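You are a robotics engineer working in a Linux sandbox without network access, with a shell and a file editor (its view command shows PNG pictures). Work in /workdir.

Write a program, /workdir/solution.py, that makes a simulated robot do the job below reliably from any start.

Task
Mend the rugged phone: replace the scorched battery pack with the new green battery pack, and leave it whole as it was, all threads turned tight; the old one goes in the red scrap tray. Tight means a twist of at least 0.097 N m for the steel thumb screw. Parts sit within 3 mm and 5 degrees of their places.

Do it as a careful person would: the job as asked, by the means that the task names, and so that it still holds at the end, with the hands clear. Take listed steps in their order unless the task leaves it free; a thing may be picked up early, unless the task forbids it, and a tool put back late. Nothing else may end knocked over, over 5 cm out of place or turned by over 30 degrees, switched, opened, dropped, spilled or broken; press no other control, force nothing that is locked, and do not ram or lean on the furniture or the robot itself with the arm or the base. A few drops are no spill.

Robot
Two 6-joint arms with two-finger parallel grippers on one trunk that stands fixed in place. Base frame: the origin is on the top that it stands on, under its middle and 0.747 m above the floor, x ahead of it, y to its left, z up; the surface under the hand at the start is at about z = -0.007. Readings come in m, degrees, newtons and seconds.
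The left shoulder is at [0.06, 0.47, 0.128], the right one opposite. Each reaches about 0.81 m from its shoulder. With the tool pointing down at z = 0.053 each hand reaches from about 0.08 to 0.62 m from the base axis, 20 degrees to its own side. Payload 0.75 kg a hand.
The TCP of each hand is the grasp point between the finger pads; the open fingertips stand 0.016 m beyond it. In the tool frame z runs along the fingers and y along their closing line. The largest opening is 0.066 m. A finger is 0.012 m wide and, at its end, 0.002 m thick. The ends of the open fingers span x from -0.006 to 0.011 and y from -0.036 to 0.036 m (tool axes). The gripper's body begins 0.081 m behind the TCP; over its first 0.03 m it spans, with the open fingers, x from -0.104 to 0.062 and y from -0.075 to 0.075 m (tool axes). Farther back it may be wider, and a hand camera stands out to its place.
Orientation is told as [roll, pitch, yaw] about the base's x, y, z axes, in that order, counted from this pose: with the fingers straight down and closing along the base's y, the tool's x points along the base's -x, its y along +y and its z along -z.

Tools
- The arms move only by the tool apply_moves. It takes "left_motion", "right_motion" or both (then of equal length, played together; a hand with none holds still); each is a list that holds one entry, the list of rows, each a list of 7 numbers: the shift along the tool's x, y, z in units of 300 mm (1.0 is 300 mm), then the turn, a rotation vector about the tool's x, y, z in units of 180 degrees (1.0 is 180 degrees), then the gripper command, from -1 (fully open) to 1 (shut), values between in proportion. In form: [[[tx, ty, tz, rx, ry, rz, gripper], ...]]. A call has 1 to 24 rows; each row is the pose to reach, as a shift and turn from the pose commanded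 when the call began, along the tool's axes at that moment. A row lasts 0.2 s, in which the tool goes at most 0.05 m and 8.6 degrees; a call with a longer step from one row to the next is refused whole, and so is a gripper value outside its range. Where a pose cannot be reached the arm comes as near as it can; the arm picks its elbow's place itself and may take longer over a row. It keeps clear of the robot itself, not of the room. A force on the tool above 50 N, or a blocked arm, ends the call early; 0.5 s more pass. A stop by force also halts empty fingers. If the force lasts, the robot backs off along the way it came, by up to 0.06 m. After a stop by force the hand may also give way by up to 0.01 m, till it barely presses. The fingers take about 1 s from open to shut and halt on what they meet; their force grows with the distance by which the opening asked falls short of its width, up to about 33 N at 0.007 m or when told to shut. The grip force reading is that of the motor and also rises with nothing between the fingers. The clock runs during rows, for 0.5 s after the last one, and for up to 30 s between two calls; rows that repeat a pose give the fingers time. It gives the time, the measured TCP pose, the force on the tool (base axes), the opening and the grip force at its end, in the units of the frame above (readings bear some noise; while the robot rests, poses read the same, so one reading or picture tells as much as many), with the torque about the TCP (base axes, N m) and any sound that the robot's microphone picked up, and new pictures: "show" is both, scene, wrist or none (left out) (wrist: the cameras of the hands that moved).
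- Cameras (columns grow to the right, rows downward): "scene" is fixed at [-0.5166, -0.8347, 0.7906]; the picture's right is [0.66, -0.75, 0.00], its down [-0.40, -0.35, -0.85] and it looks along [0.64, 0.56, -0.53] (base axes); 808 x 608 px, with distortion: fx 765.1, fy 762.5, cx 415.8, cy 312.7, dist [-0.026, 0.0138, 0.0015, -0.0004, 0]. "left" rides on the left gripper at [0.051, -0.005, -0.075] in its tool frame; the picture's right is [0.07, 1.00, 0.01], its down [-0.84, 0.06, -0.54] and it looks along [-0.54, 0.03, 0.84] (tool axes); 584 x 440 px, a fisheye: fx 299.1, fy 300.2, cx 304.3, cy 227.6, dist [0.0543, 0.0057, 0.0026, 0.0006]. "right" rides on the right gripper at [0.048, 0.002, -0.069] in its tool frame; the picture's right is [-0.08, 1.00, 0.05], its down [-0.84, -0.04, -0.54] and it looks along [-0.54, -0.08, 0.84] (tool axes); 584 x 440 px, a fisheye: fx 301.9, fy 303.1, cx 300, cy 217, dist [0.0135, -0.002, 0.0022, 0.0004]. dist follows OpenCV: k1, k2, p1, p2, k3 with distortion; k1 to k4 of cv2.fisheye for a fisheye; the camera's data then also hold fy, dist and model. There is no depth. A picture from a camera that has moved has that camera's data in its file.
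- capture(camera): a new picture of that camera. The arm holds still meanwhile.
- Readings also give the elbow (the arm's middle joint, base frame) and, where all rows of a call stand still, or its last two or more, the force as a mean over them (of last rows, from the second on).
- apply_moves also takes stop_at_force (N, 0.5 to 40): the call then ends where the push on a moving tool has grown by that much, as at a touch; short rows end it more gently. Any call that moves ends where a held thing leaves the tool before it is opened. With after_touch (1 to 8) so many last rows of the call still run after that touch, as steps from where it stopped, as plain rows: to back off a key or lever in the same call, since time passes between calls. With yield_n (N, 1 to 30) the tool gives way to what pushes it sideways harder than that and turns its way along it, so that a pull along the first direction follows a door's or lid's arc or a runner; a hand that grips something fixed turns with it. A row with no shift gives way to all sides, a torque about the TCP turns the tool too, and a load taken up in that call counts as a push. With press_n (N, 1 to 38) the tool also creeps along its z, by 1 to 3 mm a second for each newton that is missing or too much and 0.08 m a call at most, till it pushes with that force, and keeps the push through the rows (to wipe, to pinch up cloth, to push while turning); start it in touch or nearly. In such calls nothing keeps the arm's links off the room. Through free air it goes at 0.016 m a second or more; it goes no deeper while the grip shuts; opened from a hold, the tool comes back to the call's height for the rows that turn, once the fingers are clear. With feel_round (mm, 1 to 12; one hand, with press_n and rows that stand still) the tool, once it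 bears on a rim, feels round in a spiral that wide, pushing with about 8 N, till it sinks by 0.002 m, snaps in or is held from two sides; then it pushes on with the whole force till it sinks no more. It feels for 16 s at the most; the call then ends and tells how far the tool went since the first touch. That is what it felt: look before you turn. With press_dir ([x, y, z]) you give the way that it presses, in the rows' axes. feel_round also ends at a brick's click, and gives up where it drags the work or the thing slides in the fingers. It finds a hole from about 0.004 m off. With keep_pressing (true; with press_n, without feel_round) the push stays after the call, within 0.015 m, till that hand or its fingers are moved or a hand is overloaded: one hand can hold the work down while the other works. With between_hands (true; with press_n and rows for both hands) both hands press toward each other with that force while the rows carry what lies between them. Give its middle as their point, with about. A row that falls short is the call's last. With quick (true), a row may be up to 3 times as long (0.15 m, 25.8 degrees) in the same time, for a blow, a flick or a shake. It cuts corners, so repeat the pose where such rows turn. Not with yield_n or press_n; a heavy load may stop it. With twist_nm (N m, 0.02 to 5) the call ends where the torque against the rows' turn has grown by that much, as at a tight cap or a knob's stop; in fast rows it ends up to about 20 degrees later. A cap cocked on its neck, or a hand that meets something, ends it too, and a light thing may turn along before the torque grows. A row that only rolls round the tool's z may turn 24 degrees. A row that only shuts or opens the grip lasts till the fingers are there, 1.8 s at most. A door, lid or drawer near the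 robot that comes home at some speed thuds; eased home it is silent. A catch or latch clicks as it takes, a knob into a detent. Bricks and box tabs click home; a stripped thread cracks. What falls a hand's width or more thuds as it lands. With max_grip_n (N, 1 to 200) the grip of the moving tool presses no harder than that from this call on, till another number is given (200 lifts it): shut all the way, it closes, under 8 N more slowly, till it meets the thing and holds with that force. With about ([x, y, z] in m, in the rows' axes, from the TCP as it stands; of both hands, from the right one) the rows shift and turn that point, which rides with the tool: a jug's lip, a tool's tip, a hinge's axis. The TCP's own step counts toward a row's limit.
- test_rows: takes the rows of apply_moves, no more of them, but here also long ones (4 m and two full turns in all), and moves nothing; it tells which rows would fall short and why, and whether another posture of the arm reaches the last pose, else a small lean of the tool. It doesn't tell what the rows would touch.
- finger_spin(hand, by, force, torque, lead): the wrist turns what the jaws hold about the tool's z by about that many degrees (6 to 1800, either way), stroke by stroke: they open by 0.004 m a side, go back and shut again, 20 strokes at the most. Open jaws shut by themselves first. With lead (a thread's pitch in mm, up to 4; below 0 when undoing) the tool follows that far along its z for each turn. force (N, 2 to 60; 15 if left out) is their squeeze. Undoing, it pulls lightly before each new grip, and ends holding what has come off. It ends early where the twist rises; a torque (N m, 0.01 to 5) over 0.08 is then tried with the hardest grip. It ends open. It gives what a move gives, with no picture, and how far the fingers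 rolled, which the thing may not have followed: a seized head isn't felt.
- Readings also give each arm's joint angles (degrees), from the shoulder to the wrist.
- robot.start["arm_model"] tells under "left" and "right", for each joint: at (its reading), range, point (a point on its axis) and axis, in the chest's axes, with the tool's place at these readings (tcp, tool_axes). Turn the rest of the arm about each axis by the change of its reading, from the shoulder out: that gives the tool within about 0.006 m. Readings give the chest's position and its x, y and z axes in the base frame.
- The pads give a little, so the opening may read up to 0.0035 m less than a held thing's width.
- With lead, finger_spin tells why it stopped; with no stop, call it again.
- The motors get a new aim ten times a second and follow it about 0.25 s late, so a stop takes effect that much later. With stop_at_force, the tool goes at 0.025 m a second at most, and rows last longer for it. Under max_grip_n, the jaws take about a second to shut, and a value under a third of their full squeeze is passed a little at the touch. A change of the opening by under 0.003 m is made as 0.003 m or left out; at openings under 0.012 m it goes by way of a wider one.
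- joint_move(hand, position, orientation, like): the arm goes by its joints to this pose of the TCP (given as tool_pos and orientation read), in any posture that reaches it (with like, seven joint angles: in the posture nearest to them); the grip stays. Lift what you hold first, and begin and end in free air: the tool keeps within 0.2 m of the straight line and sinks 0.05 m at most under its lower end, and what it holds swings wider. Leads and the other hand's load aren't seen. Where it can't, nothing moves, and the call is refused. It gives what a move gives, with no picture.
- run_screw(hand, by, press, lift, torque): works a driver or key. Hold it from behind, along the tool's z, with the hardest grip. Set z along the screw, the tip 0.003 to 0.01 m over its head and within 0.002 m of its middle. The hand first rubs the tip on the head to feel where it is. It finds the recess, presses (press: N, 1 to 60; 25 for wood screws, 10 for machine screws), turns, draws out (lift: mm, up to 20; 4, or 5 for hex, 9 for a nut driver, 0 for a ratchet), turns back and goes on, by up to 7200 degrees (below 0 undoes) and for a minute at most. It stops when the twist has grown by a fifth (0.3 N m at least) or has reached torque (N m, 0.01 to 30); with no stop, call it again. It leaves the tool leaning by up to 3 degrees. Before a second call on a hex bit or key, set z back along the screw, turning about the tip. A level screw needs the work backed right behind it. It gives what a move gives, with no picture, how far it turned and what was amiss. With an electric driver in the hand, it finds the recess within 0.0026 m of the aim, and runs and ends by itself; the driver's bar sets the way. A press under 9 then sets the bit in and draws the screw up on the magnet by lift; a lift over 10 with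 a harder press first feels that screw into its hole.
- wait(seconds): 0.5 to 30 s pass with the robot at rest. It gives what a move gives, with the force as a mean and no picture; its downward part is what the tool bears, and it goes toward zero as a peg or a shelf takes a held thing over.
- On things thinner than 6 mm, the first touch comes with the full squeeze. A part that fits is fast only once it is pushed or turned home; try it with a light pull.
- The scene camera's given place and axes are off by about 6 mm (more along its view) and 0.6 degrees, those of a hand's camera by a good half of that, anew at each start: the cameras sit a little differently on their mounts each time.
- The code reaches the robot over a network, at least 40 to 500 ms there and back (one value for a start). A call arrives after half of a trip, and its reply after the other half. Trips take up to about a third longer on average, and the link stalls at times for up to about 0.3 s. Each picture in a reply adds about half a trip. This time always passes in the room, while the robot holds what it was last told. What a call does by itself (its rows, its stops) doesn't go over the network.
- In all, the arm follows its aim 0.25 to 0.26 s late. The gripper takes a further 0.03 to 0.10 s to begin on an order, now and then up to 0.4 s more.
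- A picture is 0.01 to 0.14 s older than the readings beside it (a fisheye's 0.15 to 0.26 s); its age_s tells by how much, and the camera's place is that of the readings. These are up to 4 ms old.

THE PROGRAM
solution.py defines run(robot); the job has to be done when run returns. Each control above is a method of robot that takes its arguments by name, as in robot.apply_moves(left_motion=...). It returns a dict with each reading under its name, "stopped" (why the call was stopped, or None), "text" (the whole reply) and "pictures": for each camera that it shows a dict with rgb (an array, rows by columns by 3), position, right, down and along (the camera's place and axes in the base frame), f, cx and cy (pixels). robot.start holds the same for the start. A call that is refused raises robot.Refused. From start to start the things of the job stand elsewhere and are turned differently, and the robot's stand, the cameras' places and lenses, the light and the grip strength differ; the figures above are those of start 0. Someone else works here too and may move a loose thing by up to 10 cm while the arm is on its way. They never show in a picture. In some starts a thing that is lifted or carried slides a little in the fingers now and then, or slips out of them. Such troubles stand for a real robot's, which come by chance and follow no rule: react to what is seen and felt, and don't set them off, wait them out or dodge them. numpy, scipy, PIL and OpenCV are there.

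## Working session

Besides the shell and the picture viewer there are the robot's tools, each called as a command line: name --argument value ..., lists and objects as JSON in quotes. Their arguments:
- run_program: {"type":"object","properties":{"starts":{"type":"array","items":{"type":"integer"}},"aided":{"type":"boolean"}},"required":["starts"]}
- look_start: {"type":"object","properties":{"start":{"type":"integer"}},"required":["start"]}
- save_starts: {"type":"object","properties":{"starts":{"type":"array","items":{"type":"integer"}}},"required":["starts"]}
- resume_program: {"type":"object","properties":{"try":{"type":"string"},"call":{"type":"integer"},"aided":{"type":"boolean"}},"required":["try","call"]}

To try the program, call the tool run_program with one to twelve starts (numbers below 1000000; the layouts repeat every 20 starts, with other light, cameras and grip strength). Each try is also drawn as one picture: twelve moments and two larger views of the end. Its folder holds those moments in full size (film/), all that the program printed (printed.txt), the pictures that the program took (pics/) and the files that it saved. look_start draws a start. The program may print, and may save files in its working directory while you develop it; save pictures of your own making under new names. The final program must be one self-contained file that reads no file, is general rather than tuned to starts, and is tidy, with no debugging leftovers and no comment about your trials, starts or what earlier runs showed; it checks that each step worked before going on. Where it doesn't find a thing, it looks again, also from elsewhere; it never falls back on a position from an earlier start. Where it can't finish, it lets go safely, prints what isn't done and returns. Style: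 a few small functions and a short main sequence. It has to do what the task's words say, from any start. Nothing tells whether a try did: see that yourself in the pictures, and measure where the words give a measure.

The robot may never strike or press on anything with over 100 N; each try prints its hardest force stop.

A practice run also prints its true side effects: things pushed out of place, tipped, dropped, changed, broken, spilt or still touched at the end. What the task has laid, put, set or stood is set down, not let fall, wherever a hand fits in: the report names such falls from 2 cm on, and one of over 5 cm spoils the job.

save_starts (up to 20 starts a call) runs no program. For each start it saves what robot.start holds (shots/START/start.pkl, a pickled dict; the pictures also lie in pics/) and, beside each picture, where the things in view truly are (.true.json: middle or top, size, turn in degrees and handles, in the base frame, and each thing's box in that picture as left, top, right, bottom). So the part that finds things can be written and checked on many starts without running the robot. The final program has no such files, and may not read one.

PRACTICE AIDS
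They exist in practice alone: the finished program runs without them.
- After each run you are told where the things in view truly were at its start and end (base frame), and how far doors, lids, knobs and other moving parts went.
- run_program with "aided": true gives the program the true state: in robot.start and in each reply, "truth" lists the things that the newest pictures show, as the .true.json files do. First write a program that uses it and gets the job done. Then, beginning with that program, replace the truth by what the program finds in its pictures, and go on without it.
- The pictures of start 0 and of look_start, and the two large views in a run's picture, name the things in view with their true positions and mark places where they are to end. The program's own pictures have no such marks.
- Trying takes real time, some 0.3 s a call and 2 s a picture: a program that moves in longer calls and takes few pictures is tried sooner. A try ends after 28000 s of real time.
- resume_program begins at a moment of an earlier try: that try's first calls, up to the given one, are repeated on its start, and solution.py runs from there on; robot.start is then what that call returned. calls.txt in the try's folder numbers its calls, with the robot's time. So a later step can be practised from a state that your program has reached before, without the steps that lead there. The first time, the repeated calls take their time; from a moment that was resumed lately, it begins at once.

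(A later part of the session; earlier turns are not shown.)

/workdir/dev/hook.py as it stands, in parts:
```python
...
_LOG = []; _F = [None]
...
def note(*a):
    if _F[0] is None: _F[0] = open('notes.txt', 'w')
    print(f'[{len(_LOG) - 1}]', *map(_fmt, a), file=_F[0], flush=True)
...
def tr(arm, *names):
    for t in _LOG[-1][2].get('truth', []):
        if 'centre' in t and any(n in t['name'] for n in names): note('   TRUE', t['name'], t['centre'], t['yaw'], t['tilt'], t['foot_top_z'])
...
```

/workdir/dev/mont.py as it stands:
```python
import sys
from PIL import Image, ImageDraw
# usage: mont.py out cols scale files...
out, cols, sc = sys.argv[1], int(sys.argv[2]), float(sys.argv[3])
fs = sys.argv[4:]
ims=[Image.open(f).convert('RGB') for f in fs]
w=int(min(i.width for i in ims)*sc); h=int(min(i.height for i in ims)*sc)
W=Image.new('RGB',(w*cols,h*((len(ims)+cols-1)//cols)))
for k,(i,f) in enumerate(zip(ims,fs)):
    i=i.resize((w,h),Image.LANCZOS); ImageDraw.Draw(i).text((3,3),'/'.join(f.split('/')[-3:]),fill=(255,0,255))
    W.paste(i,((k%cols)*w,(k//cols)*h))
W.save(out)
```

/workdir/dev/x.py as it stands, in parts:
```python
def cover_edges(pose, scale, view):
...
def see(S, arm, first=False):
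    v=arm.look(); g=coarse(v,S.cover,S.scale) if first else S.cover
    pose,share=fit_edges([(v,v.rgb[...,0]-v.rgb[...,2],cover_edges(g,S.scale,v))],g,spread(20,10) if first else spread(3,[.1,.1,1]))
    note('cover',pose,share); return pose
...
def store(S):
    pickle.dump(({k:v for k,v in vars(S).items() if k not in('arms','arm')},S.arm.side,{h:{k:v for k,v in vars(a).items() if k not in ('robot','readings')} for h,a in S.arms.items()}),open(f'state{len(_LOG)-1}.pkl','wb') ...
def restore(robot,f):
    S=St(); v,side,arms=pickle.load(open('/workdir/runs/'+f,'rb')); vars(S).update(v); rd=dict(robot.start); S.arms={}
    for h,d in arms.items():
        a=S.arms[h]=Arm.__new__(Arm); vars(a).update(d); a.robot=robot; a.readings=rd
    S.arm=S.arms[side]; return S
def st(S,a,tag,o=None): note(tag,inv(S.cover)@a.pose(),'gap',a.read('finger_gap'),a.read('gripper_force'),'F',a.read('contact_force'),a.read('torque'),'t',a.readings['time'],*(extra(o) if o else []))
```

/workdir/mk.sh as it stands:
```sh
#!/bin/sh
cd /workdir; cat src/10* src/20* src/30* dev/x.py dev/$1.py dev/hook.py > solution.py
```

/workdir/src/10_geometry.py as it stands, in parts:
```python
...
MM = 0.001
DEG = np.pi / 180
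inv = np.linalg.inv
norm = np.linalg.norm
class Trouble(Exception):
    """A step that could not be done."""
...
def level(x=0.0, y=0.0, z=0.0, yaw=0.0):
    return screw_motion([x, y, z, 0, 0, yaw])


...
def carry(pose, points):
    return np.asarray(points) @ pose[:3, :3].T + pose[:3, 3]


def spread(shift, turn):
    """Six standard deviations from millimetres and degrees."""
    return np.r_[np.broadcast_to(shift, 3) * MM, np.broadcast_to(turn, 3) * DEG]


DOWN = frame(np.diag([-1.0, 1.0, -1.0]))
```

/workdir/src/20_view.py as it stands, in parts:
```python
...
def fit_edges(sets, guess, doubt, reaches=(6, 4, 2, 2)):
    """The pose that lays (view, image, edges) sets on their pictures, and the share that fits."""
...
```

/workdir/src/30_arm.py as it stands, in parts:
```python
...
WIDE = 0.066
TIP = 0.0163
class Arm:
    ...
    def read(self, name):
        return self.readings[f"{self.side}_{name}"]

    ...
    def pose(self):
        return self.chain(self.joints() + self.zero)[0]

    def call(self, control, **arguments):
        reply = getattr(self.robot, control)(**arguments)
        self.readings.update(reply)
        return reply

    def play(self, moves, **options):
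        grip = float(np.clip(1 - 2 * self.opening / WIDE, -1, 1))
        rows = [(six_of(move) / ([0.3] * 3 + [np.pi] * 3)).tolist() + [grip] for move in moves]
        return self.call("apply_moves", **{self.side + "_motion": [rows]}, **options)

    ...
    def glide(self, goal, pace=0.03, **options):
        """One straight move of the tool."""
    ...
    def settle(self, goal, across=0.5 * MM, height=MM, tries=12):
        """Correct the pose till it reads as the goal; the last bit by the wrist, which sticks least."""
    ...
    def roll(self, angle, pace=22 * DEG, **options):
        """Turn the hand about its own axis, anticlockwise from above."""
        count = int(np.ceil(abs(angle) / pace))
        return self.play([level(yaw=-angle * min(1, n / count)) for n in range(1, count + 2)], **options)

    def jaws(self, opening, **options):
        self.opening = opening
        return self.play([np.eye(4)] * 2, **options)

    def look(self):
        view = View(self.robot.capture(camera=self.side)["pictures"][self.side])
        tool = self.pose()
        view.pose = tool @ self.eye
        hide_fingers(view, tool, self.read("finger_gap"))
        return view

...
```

resume_program --try "006_start0" --call 207 --aided true

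```text
start 0: the program crashed; ended at 401 s after 122 calls; force stops 8, the hardest at 69 N; side effects: mend phone was pushed out of place; mend cover is still touched; picture: runs/007_start0/film.png
truly, at the start (base frame, m): new green battery pack middle [0.296, 0.003, -0.001], turned -43.0 degrees; yellow battery cover middle [0.327, -0.174, 0.02], turned -95.0 degrees; steel thumb screw middle [0.331, -0.122, 0.023], turned 157.0 degrees; steel thumb screw middle [0.322, -0.225, 0.024], turned -164.0 degrees; red scrap tray top [0.287, -0.411, -0.003], turned -88.0 degrees; red scrap tray middle [0.287, -0.411, 0.007], turned -88.0 degrees; rugged phone middle [0.328, -0.162, 0.008], turned -95.0 degrees; leaflet middle [0.485, -0.27, 0.123], turned -98.0 degrees
truly, at the end (base frame, m): new green battery pack middle [0.296, 0.003, -0.001], turned -43.0 degrees; yellow battery cover middle [0.216, -0.185, 0.017], turned 26.0 degrees; steel thumb screw middle [0.17, -0.207, 0.022], turned -98.0 degrees; steel thumb screw middle [0.263, -0.161, 0.026], turned -50.0 degrees; red scrap tray top [0.287, -0.411, -0.003], turned -88.0 degrees; rugged phone middle [0.207, -0.191, 0.004], turned 25.0 degrees; red scrap tray middle [0.287, -0.411, 0.007], turned -88.0 degrees; leaflet middle [0.485, -0.27, 0.123], turned -98.0 degrees; screenless blue phone middle [0.412, 0.459, 0.014], turned -137.0 degrees; ribbed parts rest middle [0.446, 0.423, 0.001], turned -137.0 degrees; new white screen middle [0.476, 0.39, 0.011], turned -137.0 degrees; red press pad middle [0.292, 0.616, -0.002], turned -87.0 degrees
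Traceback (most recent call last):
  File "solution.py", line 436, in run
    try: _run(Spy(robot))
         ~~~~^^^^^^^^^^^^
  File "solution.py", line 408, in run
    a.jaws(WIDE); a.glide(level(z=.08)@g,pace=.01); a.look(); tr(a,'screw','cover','phone','pack')
                  ~~~~~~~^^^^^^^^^^^^^^^^^^^^^^^^^
  File "solution.py", line 271, in glide
    reply = self.steer(part, **options)
  File "solution.py", line 253, in steer
    reply = self.play(moves + moves[-1:], **options)
  File "solution.py", line 244, in play
    return self.call("apply_moves", **{self.side + "_motion": [rows]}, **options)
           ~~~~~~~~~^^^^^^^^^^^^^^^^^^^^^^^^^^^^^^^^^^^^^^^^^^^^^^^^^^^^^^^^^^^^^
  File "solution.py", line 237, in call
    reply = getattr(self.robot, control)(**arguments)
  File "solution.py", line 428, in f
    o = getattr(s._r, n)(**kw); _LOG.append((n, kw, o)); return o
Refused: row 1 steps farther than a row can; nothing moved
```

```bash
cd /workdir; cut -c1-150 runs/007*/notes.txt | grep -v "^.....\? cover"; tail -2 runs/007*/notes.txt | grep -o "{'name': 'scorched[^}]*}"; python3 dev/mont.py /tmp/m.png 3 0.9 $(ls runs/007_start0/pics/*png | tail -9)
```

```text
[3] cover <330.5 -181.2 25.9|0.0 -0.0 82.7> 0.9789
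[7] turned <53.4 2.1 20.2|-0.4 0.7 132.0> gap 0.0148 33.4 F [-1.2, -0.3, 0.8] [0.08, -0.06, -0.08] t 242.8
[14] turned <53.3 2.0 20.1|0.3 0.2 132.3> gap 0.0151 33.1 F [0.9, 2.8, 1.2] [0.06, 0.19, -0.09] t 252.4
[21] turned <53.4 1.0 20.4|0.2 0.4 132.6> gap 0.0148 33.1 F [1.7, 4.7, 0.0] [0.11, 0.0, -0.06] t 262.8
[26] turned <52.4 2.5 20.4|0.1 -0.0 131.2> gap 0.0151 33.1 F [0.0, 2.4, 2.8] [-0.02, 0.17, -0.08] t 271.1
[31] turned <53.4 0.8 20.9|0.3 0.6 131.7> gap 0.0148 32.9 F [-0.9, 1.5, -0.1] [0.13, -0.04, -0.05] t 279.4
[35] turned <52.7 1.5 21.0|0.4 0.3 131.7> gap 0.0151 33.6 F [1.0, 3.2, 2.2] [0.07, 0.04, -0.07] t 286.6
[44] turned <53.2 1.4 23.3|-0.1 0.3 132.1> gap 0.0148 33.4 F [0.0, 0.8, -0.6] [0.06, -0.16, -0.09] t 298.2
[51] turned <53.2 1.6 21.7|-0.4 0.6 131.8> gap 0.0151 32.7 F [2.5, 2.9, 1.1] [0.16, -0.18, -0.07] t 308.6
[57] turned <53.6 1.4 20.7|-0.2 0.7 132.2> gap 0.0148 32.4 F [3.1, 5.0, -0.1] [-0.08, -0.1, -0.07] t 318.2
[62] turned <53.2 1.1 23.4|-0.0 0.3 131.1> gap 0.0151 33 F [3.3, 4.3, 0.6] [0.1, 0.08, -0.15] t 326.5
[67] turned <53.5 0.9 24.3|-0.4 0.2 132.3> gap 0.0148 32.7 F [3.2, 5.4, -0.4] [-0.09, 0.03, -0.11] t 334.9
[71] turned <53.1 1.7 24.0|-0.3 0.1 132.3> gap 0.0151 33.2 F [0.3, 4.3, -0.2] [-0.1, -0.04, -0.07] t 342.5
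[75] turned <53.5 1.2 24.2|-0.3 0.3 132.2> gap 0.0148 33.5 F [2.5, 4.1, -0.7] [0.1, -0.04, -0.1] t 349.8
[78]    TRUE yellow battery cover [0.325, -0.175, 0.02] -95 0 [0.014, 0.025]
[78]    TRUE steel thumb screw [0.331, -0.123, 0.027] 140 0 [0.014, 0.039]
[78]    TRUE steel thumb screw [0.322, -0.226, 0.027] 119 0 [0.014, 0.039]
[96] stored
[96] at <3.8 1.8 9.6|0.3 0.1 0.6> gap 0.0658 0.1 F [0.6, 0.3, -0.1] [-0.11, 0.04, -0.06] t 371.6
[97] shut <4.0 1.4 9.6|0.1 -0.0 0.6> gap 0.0554 33.3 F [2.8, 2.3, 1.8] [-0.07, 0.2, 0.01] t 373.1
[99] up <1.0 3.0 30.5|0.3 0.3 0.1> gap 0.0554 32.5 F [0.5, 0.3, -5.7] [-0.01, -0.08, 0.08] t 375.6
[100]    TRUE new green battery pack [0.296, 0.003, -0.001] -43 0 [-0.007, 0.005]
[100]    TRUE yellow battery cover [0.324, -0.177, 0.041] -95 0 [0.035, 0.046]
[100]    TRUE steel thumb screw [0.33, -0.126, 0.044] 141 8 [0.03, 0.058]
[100]    TRUE steel thumb screw [0.32, -0.228, 0.044] 119 0 [0.031, 0.056]
[100]    TRUE rugged phone [0.327, -0.163, 0.019] -95 8 [0.001, 0.038]
[100]    TRUE screenless blue phone [0.412, 0.459, 0.014] -137 0 [0.01, 0.018]
[119] down <-2.2 116.8 15.7|-1.8 -3.6 0.2> gap 0 26 F [-2.5, -13.0, 45.7] [-0.73, 0.23, 0.02] t 400.1 stops so far: 7, the hardest at 59 N
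[120]    TRUE yellow battery cover [0.21, -0.188, 0.017] 26 3 [0.008, 0.025]
[120]    TRUE steel thumb screw [0.162, -0.21, 0.022] -98 3 [0.009, 0.035]
[120]    TRUE steel thumb screw [0.257, -0.163, 0.026] -50 18 [0.011, 0.041]
```

View /tmp/m.png

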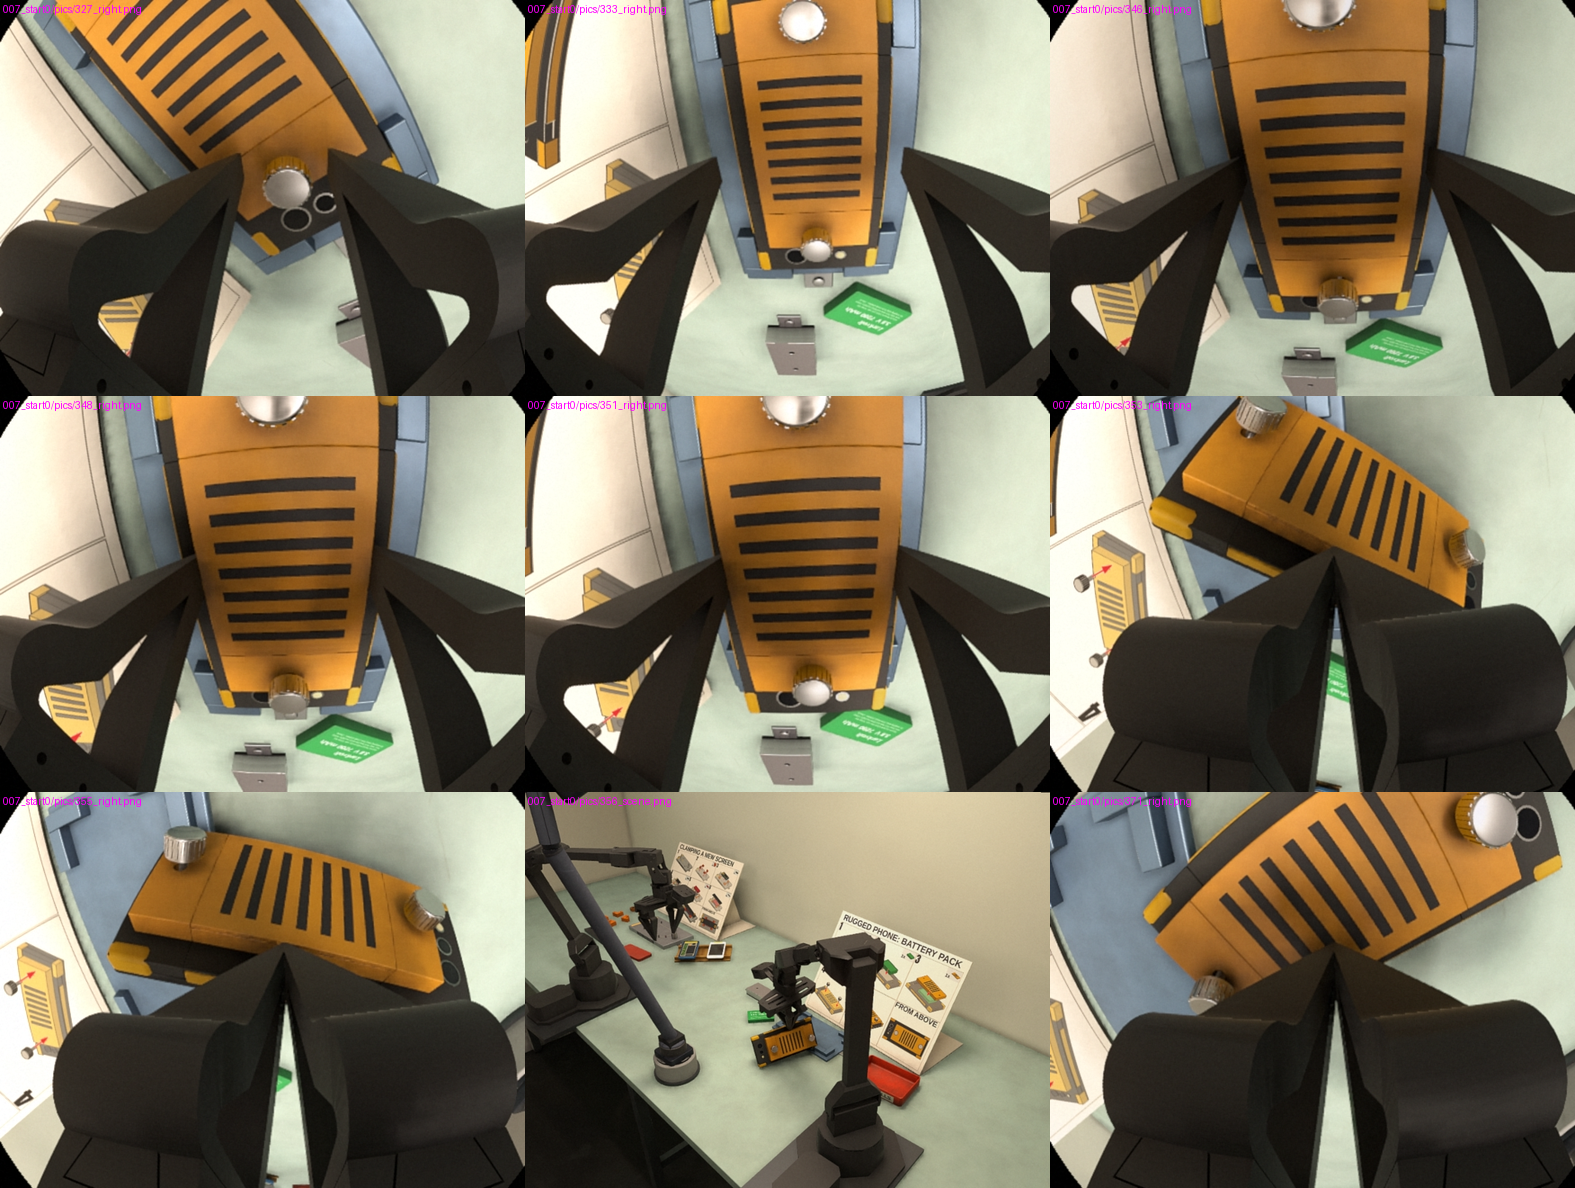

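```bash
cd /workdir; python3 - <<'EOF'
s=open('src/30_arm.py').read()
s=s.replace('''        self.readings.update(reply)
        return reply
''','''        self.readings.update(reply)
        if reply["stopped"]:
            note("STOPPED", reply["stopped"])
            if not options_expected(arguments):
                raise Trouble(reply["stopped"])
        return reply
''')
open('src/30_arm.py','w').write(s)
EOF
cat >> dev/x.py <<'EOF'
def options_expected(a): return 'twist_nm' in a or 'stop_at_force' in a or 'by' in a
def rel(S,a,tag):
    v=a.look(); pose,share=fit_edges([(v,v.rgb[...,0]-v.rgb[...,2],cover_edges(S.cover,S.scale,v))],S.cover,spread(5,3),(10,6,4,2,2))
    T=[(t['centre'],t['yaw'],t['tilt']) for t in _LOG[-1][2].get('truth',[]) if 'screw' in t['name'] and norm(np.array(t['centre'][:2])-a.pose()[:2,3])<.03]
    note(tag,'hand/cover',inv(pose)@a.pose(),'cover',inv(S.cover)@pose,share,'Fz',a.read('contact_force')[2],T); return pose
EOF
cat > dev/e6.py <<'EOF'
def run(robot):
    S=restore(robot,'006_start0/state161.pkl'); a=S.arm
    x=-0.053*S.scale; a.roll(45*DEG)
    base=rel(S,a,'start'); g=level(*carry(base,[x,0,TIP+0.006]),83*DEG)@DOWN
    for h in (1.5,1.5,3,3,5,5,5):
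        a.settle(g); a.jaws(0); rel(S,a,'grip'); p=a.pose()
        a.glide(level(z=h*MM)@p,pace=.001,touching=True); rel(S,a,f'up {h}')
        a.glide(p,pace=.001,touching=True); rel(S,a,'down')
        a.jaws(.03)
EOF
./mk.sh e6
```

```text
(no output)
```

resume_program --try "006_start0" --call 207 --aided true

```text
start 0: the program ran to its end; ended at 313 s after 84 calls; force stops 0; side effects: the hand isn't clear of mend old; picture: runs/008_start0/film.png
truly, at the start (base frame, m): new green battery pack middle [0.296, 0.003, -0.001], turned -43.0 degrees; yellow battery cover middle [0.327, -0.174, 0.02], turned -95.0 degrees; steel thumb screw middle [0.331, -0.122, 0.023], turned 157.0 degrees; steel thumb screw middle [0.322, -0.225, 0.024], turned -164.0 degrees; red scrap tray top [0.287, -0.411, -0.003], turned -88.0 degrees; red scrap tray middle [0.287, -0.411, 0.007], turned -88.0 degrees; rugged phone middle [0.328, -0.162, 0.008], turned -95.0 degrees; leaflet middle [0.485, -0.27, 0.123], turned -98.0 degrees
truly, at the end (base frame, m): new green battery pack middle [0.296, 0.003, -0.001], turned -43.0 degrees; yellow battery cover middle [0.325, -0.175, 0.02], turned -95.0 degrees; steel thumb screw middle [0.331, -0.123, 0.023], turned 157.0 degrees; steel thumb screw middle [0.322, -0.226, 0.027], turned 118.0 degrees; red scrap tray top [0.287, -0.411, -0.003], turned -88.0 degrees; rugged phone middle [0.327, -0.163, 0.008], turned -95.0 degrees; leaflet middle [0.485, -0.27, 0.123], turned -98.0 degrees; red scrap tray middle [0.287, -0.411, 0.007], turned -88.0 degrees; screenless blue phone middle [0.412, 0.459, 0.014], turned -137.0 degrees; ribbed parts rest middle [0.446, 0.423, 0.001], turned -137.0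 degrees; new white screen middle [0.476, 0.39, 0.011], turned -137.0 degrees; red press pad middle [0.292, 0.616, -0.002], turned -87.0 degrees
```

```bash
cd /workdir; cut -c1-170 runs/008*/notes.txt
```

```text
[2] start hand/cover <-51.6 -0.9 18.7|-0.0 0.1 2.0> cover <0.7 0.2 0.7|0.1 -0.1 0.3> 0.9876 Fz -0.2 [([0.322, -0.226, 0.027], 119.0, 0)]
[7] grip hand/cover <-51.2 -0.6 23.4|-0.3 -0.2 -0.3> cover <1.3 -0.2 0.3|0.0 -0.3 0.5> 0.9758 Fz -1.1 [([0.323, -0.225, 0.027], 123.0, 0)]
[9] up 1.5 hand/cover <-51.2 -0.6 25.0|-0.4 -0.2 -0.3> cover <0.9 -0.0 0.5|0.0 -0.3 0.5> 0.9715 Fz 0 [([0.323, -0.225, 0.029], 123.0, 0)]
[11] down hand/cover <-51.4 -0.3 23.2|-0.1 0.1 -0.3> cover <0.9 -0.5 0.3|0.1 -0.2 0.5> 0.972 Fz 1.3 [([0.323, -0.226, 0.027], 123.0, 0)]
[18] grip hand/cover <-51.2 0.3 22.8|0.0 0.1 -0.2> cover <0.7 -0.1 0.1|0.2 -0.2 0.4> 0.9758 Fz 0.1 [([0.322, -0.225, 0.027], 124.0, 0)]
[20] up 1.5 hand/cover <-51.5 0.2 24.2|0.2 0.1 -0.2> cover <0.7 0.2 0.2|0.1 -0.1 0.5> 0.9759 Fz -4.6 [([0.322, -0.226, 0.028], 124.0, 0)]
[22] down hand/cover <-51.7 0.2 22.8|0.1 0.1 -0.1> cover <0.8 0.3 0.4|-0.0 -0.2 0.4> 0.9799 Fz 4 [([0.322, -0.226, 0.027], 124.0, 0)]
[28] grip hand/cover <-51.5 -0.4 23.3|-0.2 -0.1 0.2> cover <0.8 0.1 0.4|0.2 -0.2 0.3> 0.9756 Fz -0.2 [([0.322, -0.225, 0.027], 124.0, 0)]
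[30] up 3 hand/cover <-51.2 -0.5 26.6|-0.2 0.1 0.2> cover <0.9 0.1 0.4|0.2 -0.2 0.3> 0.9673 Fz -4.2 [([0.322, -0.225, 0.03], 124.0, 0)]
[32] down hand/cover <-52.0 0.1 23.3|-0.2 -0.0 0.1> cover <0.8 0.2 0.4|0.1 -0.2 0.4> 0.9759 Fz 2.9 [([0.322, -0.226, 0.027], 124.0, 0)]
[40] grip hand/cover <-51.8 0.4 22.7|-0.2 -0.2 0.2> cover <0.9 0.1 0.5|0.2 -0.2 0.4> 0.9679 Fz -0.1 [([0.321, -0.225, 0.027], 121.0, 0)]
[42] up 3 hand/cover <-51.2 -0.5 26.9|-0.4 -0.4 0.2> cover <1.4 0.2 0.3|0.2 -0.2 0.4> 0.9714 Fz -3.6 [([0.323, -0.224, 0.031], 122.0, 0)]
[44] down hand/cover <-51.8 0.2 22.7|-0.2 -0.2 0.2> cover <1.1 0.2 0.4|0.2 -0.2 0.5> 0.9758 Fz 2.3 [([0.322, -0.225, 0.027], 122.0, 0)]
[48] grip hand/cover <-52.0 0.3 22.1|-0.1 -0.1 -0.1> cover <1.0 0.3 0.4|0.1 -0.3 0.4> 0.9684 Fz -0.8 [([0.321, -0.225, 0.027], 120.0, 0)]
[50] up 5 hand/cover <-51.7 -0.6 29.2|-0.3 -0.4 -0.1> cover <1.5 0.2 0.4|0.1 -0.1 0.3> 0.9484 Fz -3.8 [([0.323, -0.224, 0.034], 120.0, 0)]
[52] down hand/cover <-52.6 0.1 22.0|-0.1 -0.3 -0.0> cover <1.4 0.4 0.4|-0.0 -0.2 0.4> 0.9685 Fz 2.3 [([0.322, -0.225, 0.027], 121.0, 0)]
[67] grip hand/cover <-53.9 -0.0 21.9|0.5 0.3 -0.2> cover <1.6 0.4 0.5|-0.2 -0.3 0.5> 0.969 Fz -0.6 [([0.322, -0.226, 0.027], 120.0, 0)]
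[69] up 5 hand/cover <-54.6 0.2 27.9|0.2 -0.0 0.2> cover <1.6 0.1 0.3|0.0 -0.2 0.1> 0.9606 Fz -5 [([0.321, -0.226, 0.033], 120.0, 0)]
[71] down hand/cover <-53.1 -0.9 21.7|0.5 0.1 0.6> cover <-0.0 0.4 0.8|-0.4 -0.3 -0.2> 0.9609 Fz 2.2 [([0.322, -0.226, 0.027], 118.0, 0)]
[79] grip hand/cover <-51.1 -0.9 22.7|0.0 -0.3 1.0> cover <0.2 0.5 0.5|0.1 -0.1 -0.3> 0.9639 Fz 0.4 [([0.322, -0.226, 0.027], 118.0, 0)]
[81] up 5 hand/cover <-51.3 -0.6 27.6|0.1 -0.1 0.9> cover <0.2 0.3 0.3|0.1 -0.1 -0.1> 0.9637 Fz -4.3 [([0.322, -0.226, 0.032], 118.0, 0)]
[83] down hand/cover <-51.2 -0.8 22.7|-0.1 -0.2 1.1> cover <0.3 0.8 0.3|0.2 -0.1 -0.3> 0.9677 Fz 6.1 [([0.322, -0.226, 0.027], 117.0, 0)]
```

```bash
cd /workdir; cat > dev/e7.py <<'EOF'
def run(robot):
    S=restore(robot,'006_start0/state161.pkl'); a=S.arm; a.lead*=0
    x=0.053*S.scale
    base=rel(S,a,'start'); g=level(*carry(base,[x,0,TIP+0.006]),120*DEG)@DOWN
    a.roll(70*DEG)
    a.settle(g); a.jaws(0); rel(S,a,'grip')
    a.glide(level(z=3*MM)@a.pose(),pace=.001,touching=True); rel(S,a,'pull')
    for i in range(4): a.roll(22*DEG); rel(S,a,'roll')
    a.jaws(.03); a.roll(-150*DEG); a.lead*=0
    g=level(*carry(base,[x,0,TIP+0.006]),58*DEG)@DOWN
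    a.settle(g); a.jaws(0);a.roll(150*DEG); rel(S,a,'roll'); p=a.pose()
    a.glide(level(z=3*MM)@a.pose(),pace=.001,touching=True); rel(S,a,'pull'); a.glide(p,touching=True)
    a.jaws(.03); a.roll(-120*DEG)
    a.glide(level(z=.03)@a.pose()); a.jaws(WIDE)
    a.settle(S.cover@level(0,0,.045)@DOWN)
    base=see(S,a); g=base@level(0.004,0,TIP-0.008)@DOWN
    a.settle(level(z=.012)@g); a.glide(g,pace=.004); a.settle(g); see(S,a); store(S)
    st(S,a,'at'); st(S,a,'shut',a.jaws(0)); see(S,a)
    st(S,a,'up',a.glide(level(z=.025)@g,pace=.004)); a.look(); tr(a,'screw','cover','rugged','pack')
    if [t for t in _LOG[-1][2]['truth'] if 'rugged' in t['name']][0]['tilt']>1: return
    a.glide(level(x=-.06,z=.03)@g,pace=.01); a.look()
    g=level(x=-.125,z=-0.021*S.scale)@g
    a.glide(level(z=.045)@g,pace=.01); a.look(); robot.capture(camera='scene')
    a.glide(level(z=.008)@g,pace=.005); a.settle(level(z=.008)@g); st(S,a,'down',a.glide(level(z=-.002)@g,pace=.002,touching=True)); a.look(); tr(a,'screw','cover')
    a.jaws(WIDE); a.glide(level(z=.08)@g,pace=.01); a.look(); tr(a,'screw','cover','rugged','pack')
    a.glide(S.cover@level(0,0,.1)@DOWN); a.look()
    a.glide(S.cover@level(-0.02,0,.04)@DOWN); a.look(); note([t for t in _LOG[-1][2]['truth'] if 'scor' in t['name']]); store(S)
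EOF
./mk.sh e7
```

```text
(no output)
```

resume_program --try "007_start0" --call 284 --aided true

```text
start 0: the program ran to its end; ended at 425 s after 71 calls; force stops 0; side effects: none; picture: runs/009_start0/film.png
truly, at the start (base frame, m): new green battery pack middle [0.296, 0.003, -0.001], turned -43.0 degrees; yellow battery cover middle [0.327, -0.174, 0.02], turned -95.0 degrees; steel thumb screw middle [0.331, -0.122, 0.023], turned 157.0 degrees; steel thumb screw middle [0.322, -0.225, 0.024], turned -164.0 degrees; red scrap tray top [0.287, -0.411, -0.003], turned -88.0 degrees; red scrap tray middle [0.287, -0.411, 0.007], turned -88.0 degrees; rugged phone middle [0.328, -0.162, 0.008], turned -95.0 degrees; leaflet middle [0.485, -0.27, 0.123], turned -98.0 degrees
truly, at the end (base frame, m): new green battery pack middle [0.296, 0.003, -0.001], turned -43.0 degrees; yellow battery cover middle [0.2, -0.177, -0.002], turned -95.0 degrees; steel thumb screw middle [0.204, -0.127, 0.005], turned 16.0 degrees; steel thumb screw middle [0.196, -0.229, 0.005], turned 121.0 degrees; scorched battery pack middle [0.326, -0.175, 0.016], turned -95.0 degrees; red scrap tray top [0.287, -0.411, -0.003], turned -88.0 degrees; rugged phone middle [0.327, -0.163, 0.008], turned -95.0 degrees; leaflet middle [0.485, -0.27, 0.123], turned -98.0 degrees; red scrap tray middle [0.287, -0.411, 0.007], turned -88.0 degrees; screenless blue phone middle [0.412, 0.459, 0.014], turned -137.0 degrees; ribbed parts rest middle [0.446, 0.423, 0.001], turned -137.0 degrees; new white screen middle [0.476, 0.39, 0.011], turned -137.0 degrees; red press pad middle [0.292, 0.616, -0.002], turned -87.0 degrees
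```

```bash
cd /workdir; cut -c1-190 runs/009*/notes.txt;  python3 dev/mont.py /tmp/m.png 3 1 $(ls runs/009_start0/pics/*right.png | tail -6)
```

```text
[1] start hand/cover <51.7 -0.9 22.0|-0.1 0.5 -32.0> cover <-0.8 3.4 1.4|0.1 -0.2 0.1> 0.9592 Fz -0.8 [([0.331, -0.123, 0.027], 140.0, 0)]
[6] grip hand/cover <53.0 -0.8 22.0|0.7 -0.5 37.4> cover <-0.7 3.0 1.8|-0.4 -0.1 0.2> 0.9718 Fz 0.5 [([0.331, -0.123, 0.027], 138.0, 0)]
[8] pull hand/cover <53.0 -0.8 22.0|0.8 -0.4 37.4> cover <-0.7 3.0 3.3|-0.3 -0.1 0.1> 0.9746 Fz -5.2 [([0.331, -0.123, 0.029], 138.0, 0)]
[10] roll hand/cover <53.0 -0.9 22.0|0.7 -0.4 59.0> cover <-0.3 2.8 3.0|-0.1 -0.4 0.3> 0.9729 Fz -3.4 [([0.331, -0.123, 0.029], 160.0, 0)]
[12] roll hand/cover <52.8 -0.7 24.1|-0.0 -0.5 81.2> cover <-0.1 2.7 1.6|0.1 -0.0 0.0> 0.9922 Fz -2.1 [([0.331, -0.123, 0.029], -178.0, 1)]
[14] roll hand/cover <52.5 -0.8 25.1|-0.3 -1.0 103.6> cover <0.5 2.8 1.5|-0.5 -0.2 0.0> 1 Fz -2.5 [([0.331, -0.122, 0.03], -155.0, 1)]
[16] roll hand/cover <51.3 -1.2 25.4|-0.6 -0.4 125.2> cover <0.8 2.8 1.7|-0.2 0.2 0.1> 1 Fz -2.6 [([0.331, -0.123, 0.03], -134.0, 1)]
[27] roll hand/cover <52.1 -1.6 22.0|-0.1 -0.2 124.9> cover <1.2 2.8 1.7|-0.4 -0.1 0.2> 0.8333 Fz 0.3 [([0.33, -0.123, 0.027], 16.0, 0)]
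[29] pull hand/cover <52.3 -0.7 25.5|-0.0 -0.3 124.9> cover <-0.7 3.3 1.8|-0.1 0.0 0.4> 1 Fz -2.2 [([0.329, -0.125, 0.03], 16.0, 1)]
[43] cover <331.7 -181.7 25.7|-0.0 -0.1 82.8> 0.9812
[52] cover <330.9 -181.9 25.8|0.0 -0.1 82.9> 0.9761
[52] stored
[52] at <3.6 1.9 8.3|0.2 0.1 0.3> gap 0.0658 0.1 F [2.5, 2.0, -0.4] [-0.01, -0.04, 0.01] t 404.1
[53] shut <3.8 2.4 8.3|0.3 -0.0 0.7> gap 0.0554 32.4 F [2.3, 3.6, 0.1] [0.11, 0.01, -0.11] t 405.4
[54] cover <331.3 -181.9 25.8|0.0 -0.1 83.2> 0.9865
[55] up <3.2 1.3 35.1|0.0 0.1 0.5> gap 0.0554 32.3 F [0.7, 0.9, -3.6] [0.07, -0.04, 0.07] t 407.8
[56]    TRUE new green battery pack [0.296, 0.003, -0.001] -43 0 [-0.007, 0.005]
[56]    TRUE yellow battery cover [0.326, -0.176, 0.047] -95 0 [0.041, 0.052]
[56]    TRUE steel thumb screw [0.329, -0.125, 0.049] 16 0 [0.037, 0.062]
[56]    TRUE steel thumb screw [0.322, -0.226, 0.049] 121 0 [0.037, 0.062]
[56]    TRUE rugged phone [0.327, -0.163, 0.008] -95 0 [0.001, 0.014]
[63] down <-11.9 126.8 -12.3|0.1 -0.2 0.2> gap 0.0554 32.2 F [-0.4, 0.6, 5.0] [-0.09, 0.11, 0.03] t 417
[64]    TRUE yellow battery cover [0.2, -0.177, -0.002] -95 0 [-0.007, 0.004]
[64]    TRUE steel thumb screw [0.204, -0.127, 0.005] 16 0 [-0.007, 0.018]
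[64]    TRUE steel thumb screw [0.196, -0.229, 0.005] 121 0 [-0.007, 0.018]
[67]    TRUE new green battery pack [0.296, 0.003, -0.001] -43 0 [-0.007, 0.005]
[67]    TRUE yellow battery cover [0.2, -0.177, -0.002] -95 0 [-0.007, 0.004]
[67]    TRUE steel thumb screw [0.204, -0.127, 0.005] 16 0 [-0.007, 0.018]
[67]    TRUE steel thumb screw [0.196, -0.229, 0.005] 121 0 [-0.007, 0.018]
[67]    TRUE scorched battery pack [0.326, -0.175, 0.016] -95 0 [0.01, 0.022]
[67]    TRUE rugged phone [0.327, -0.163, 0.008] -95 0 [0.001, 0.014]
[71] [{'name': 'scorched battery pack', 'centre': [0.326, -0.175, 0.016], 'size': [0.074, 0.047, 0.012], 'yaw': -95.0, 'tilt': 0, 'foot_top_z': [0.01, 0.022]}]
[71] stored
```

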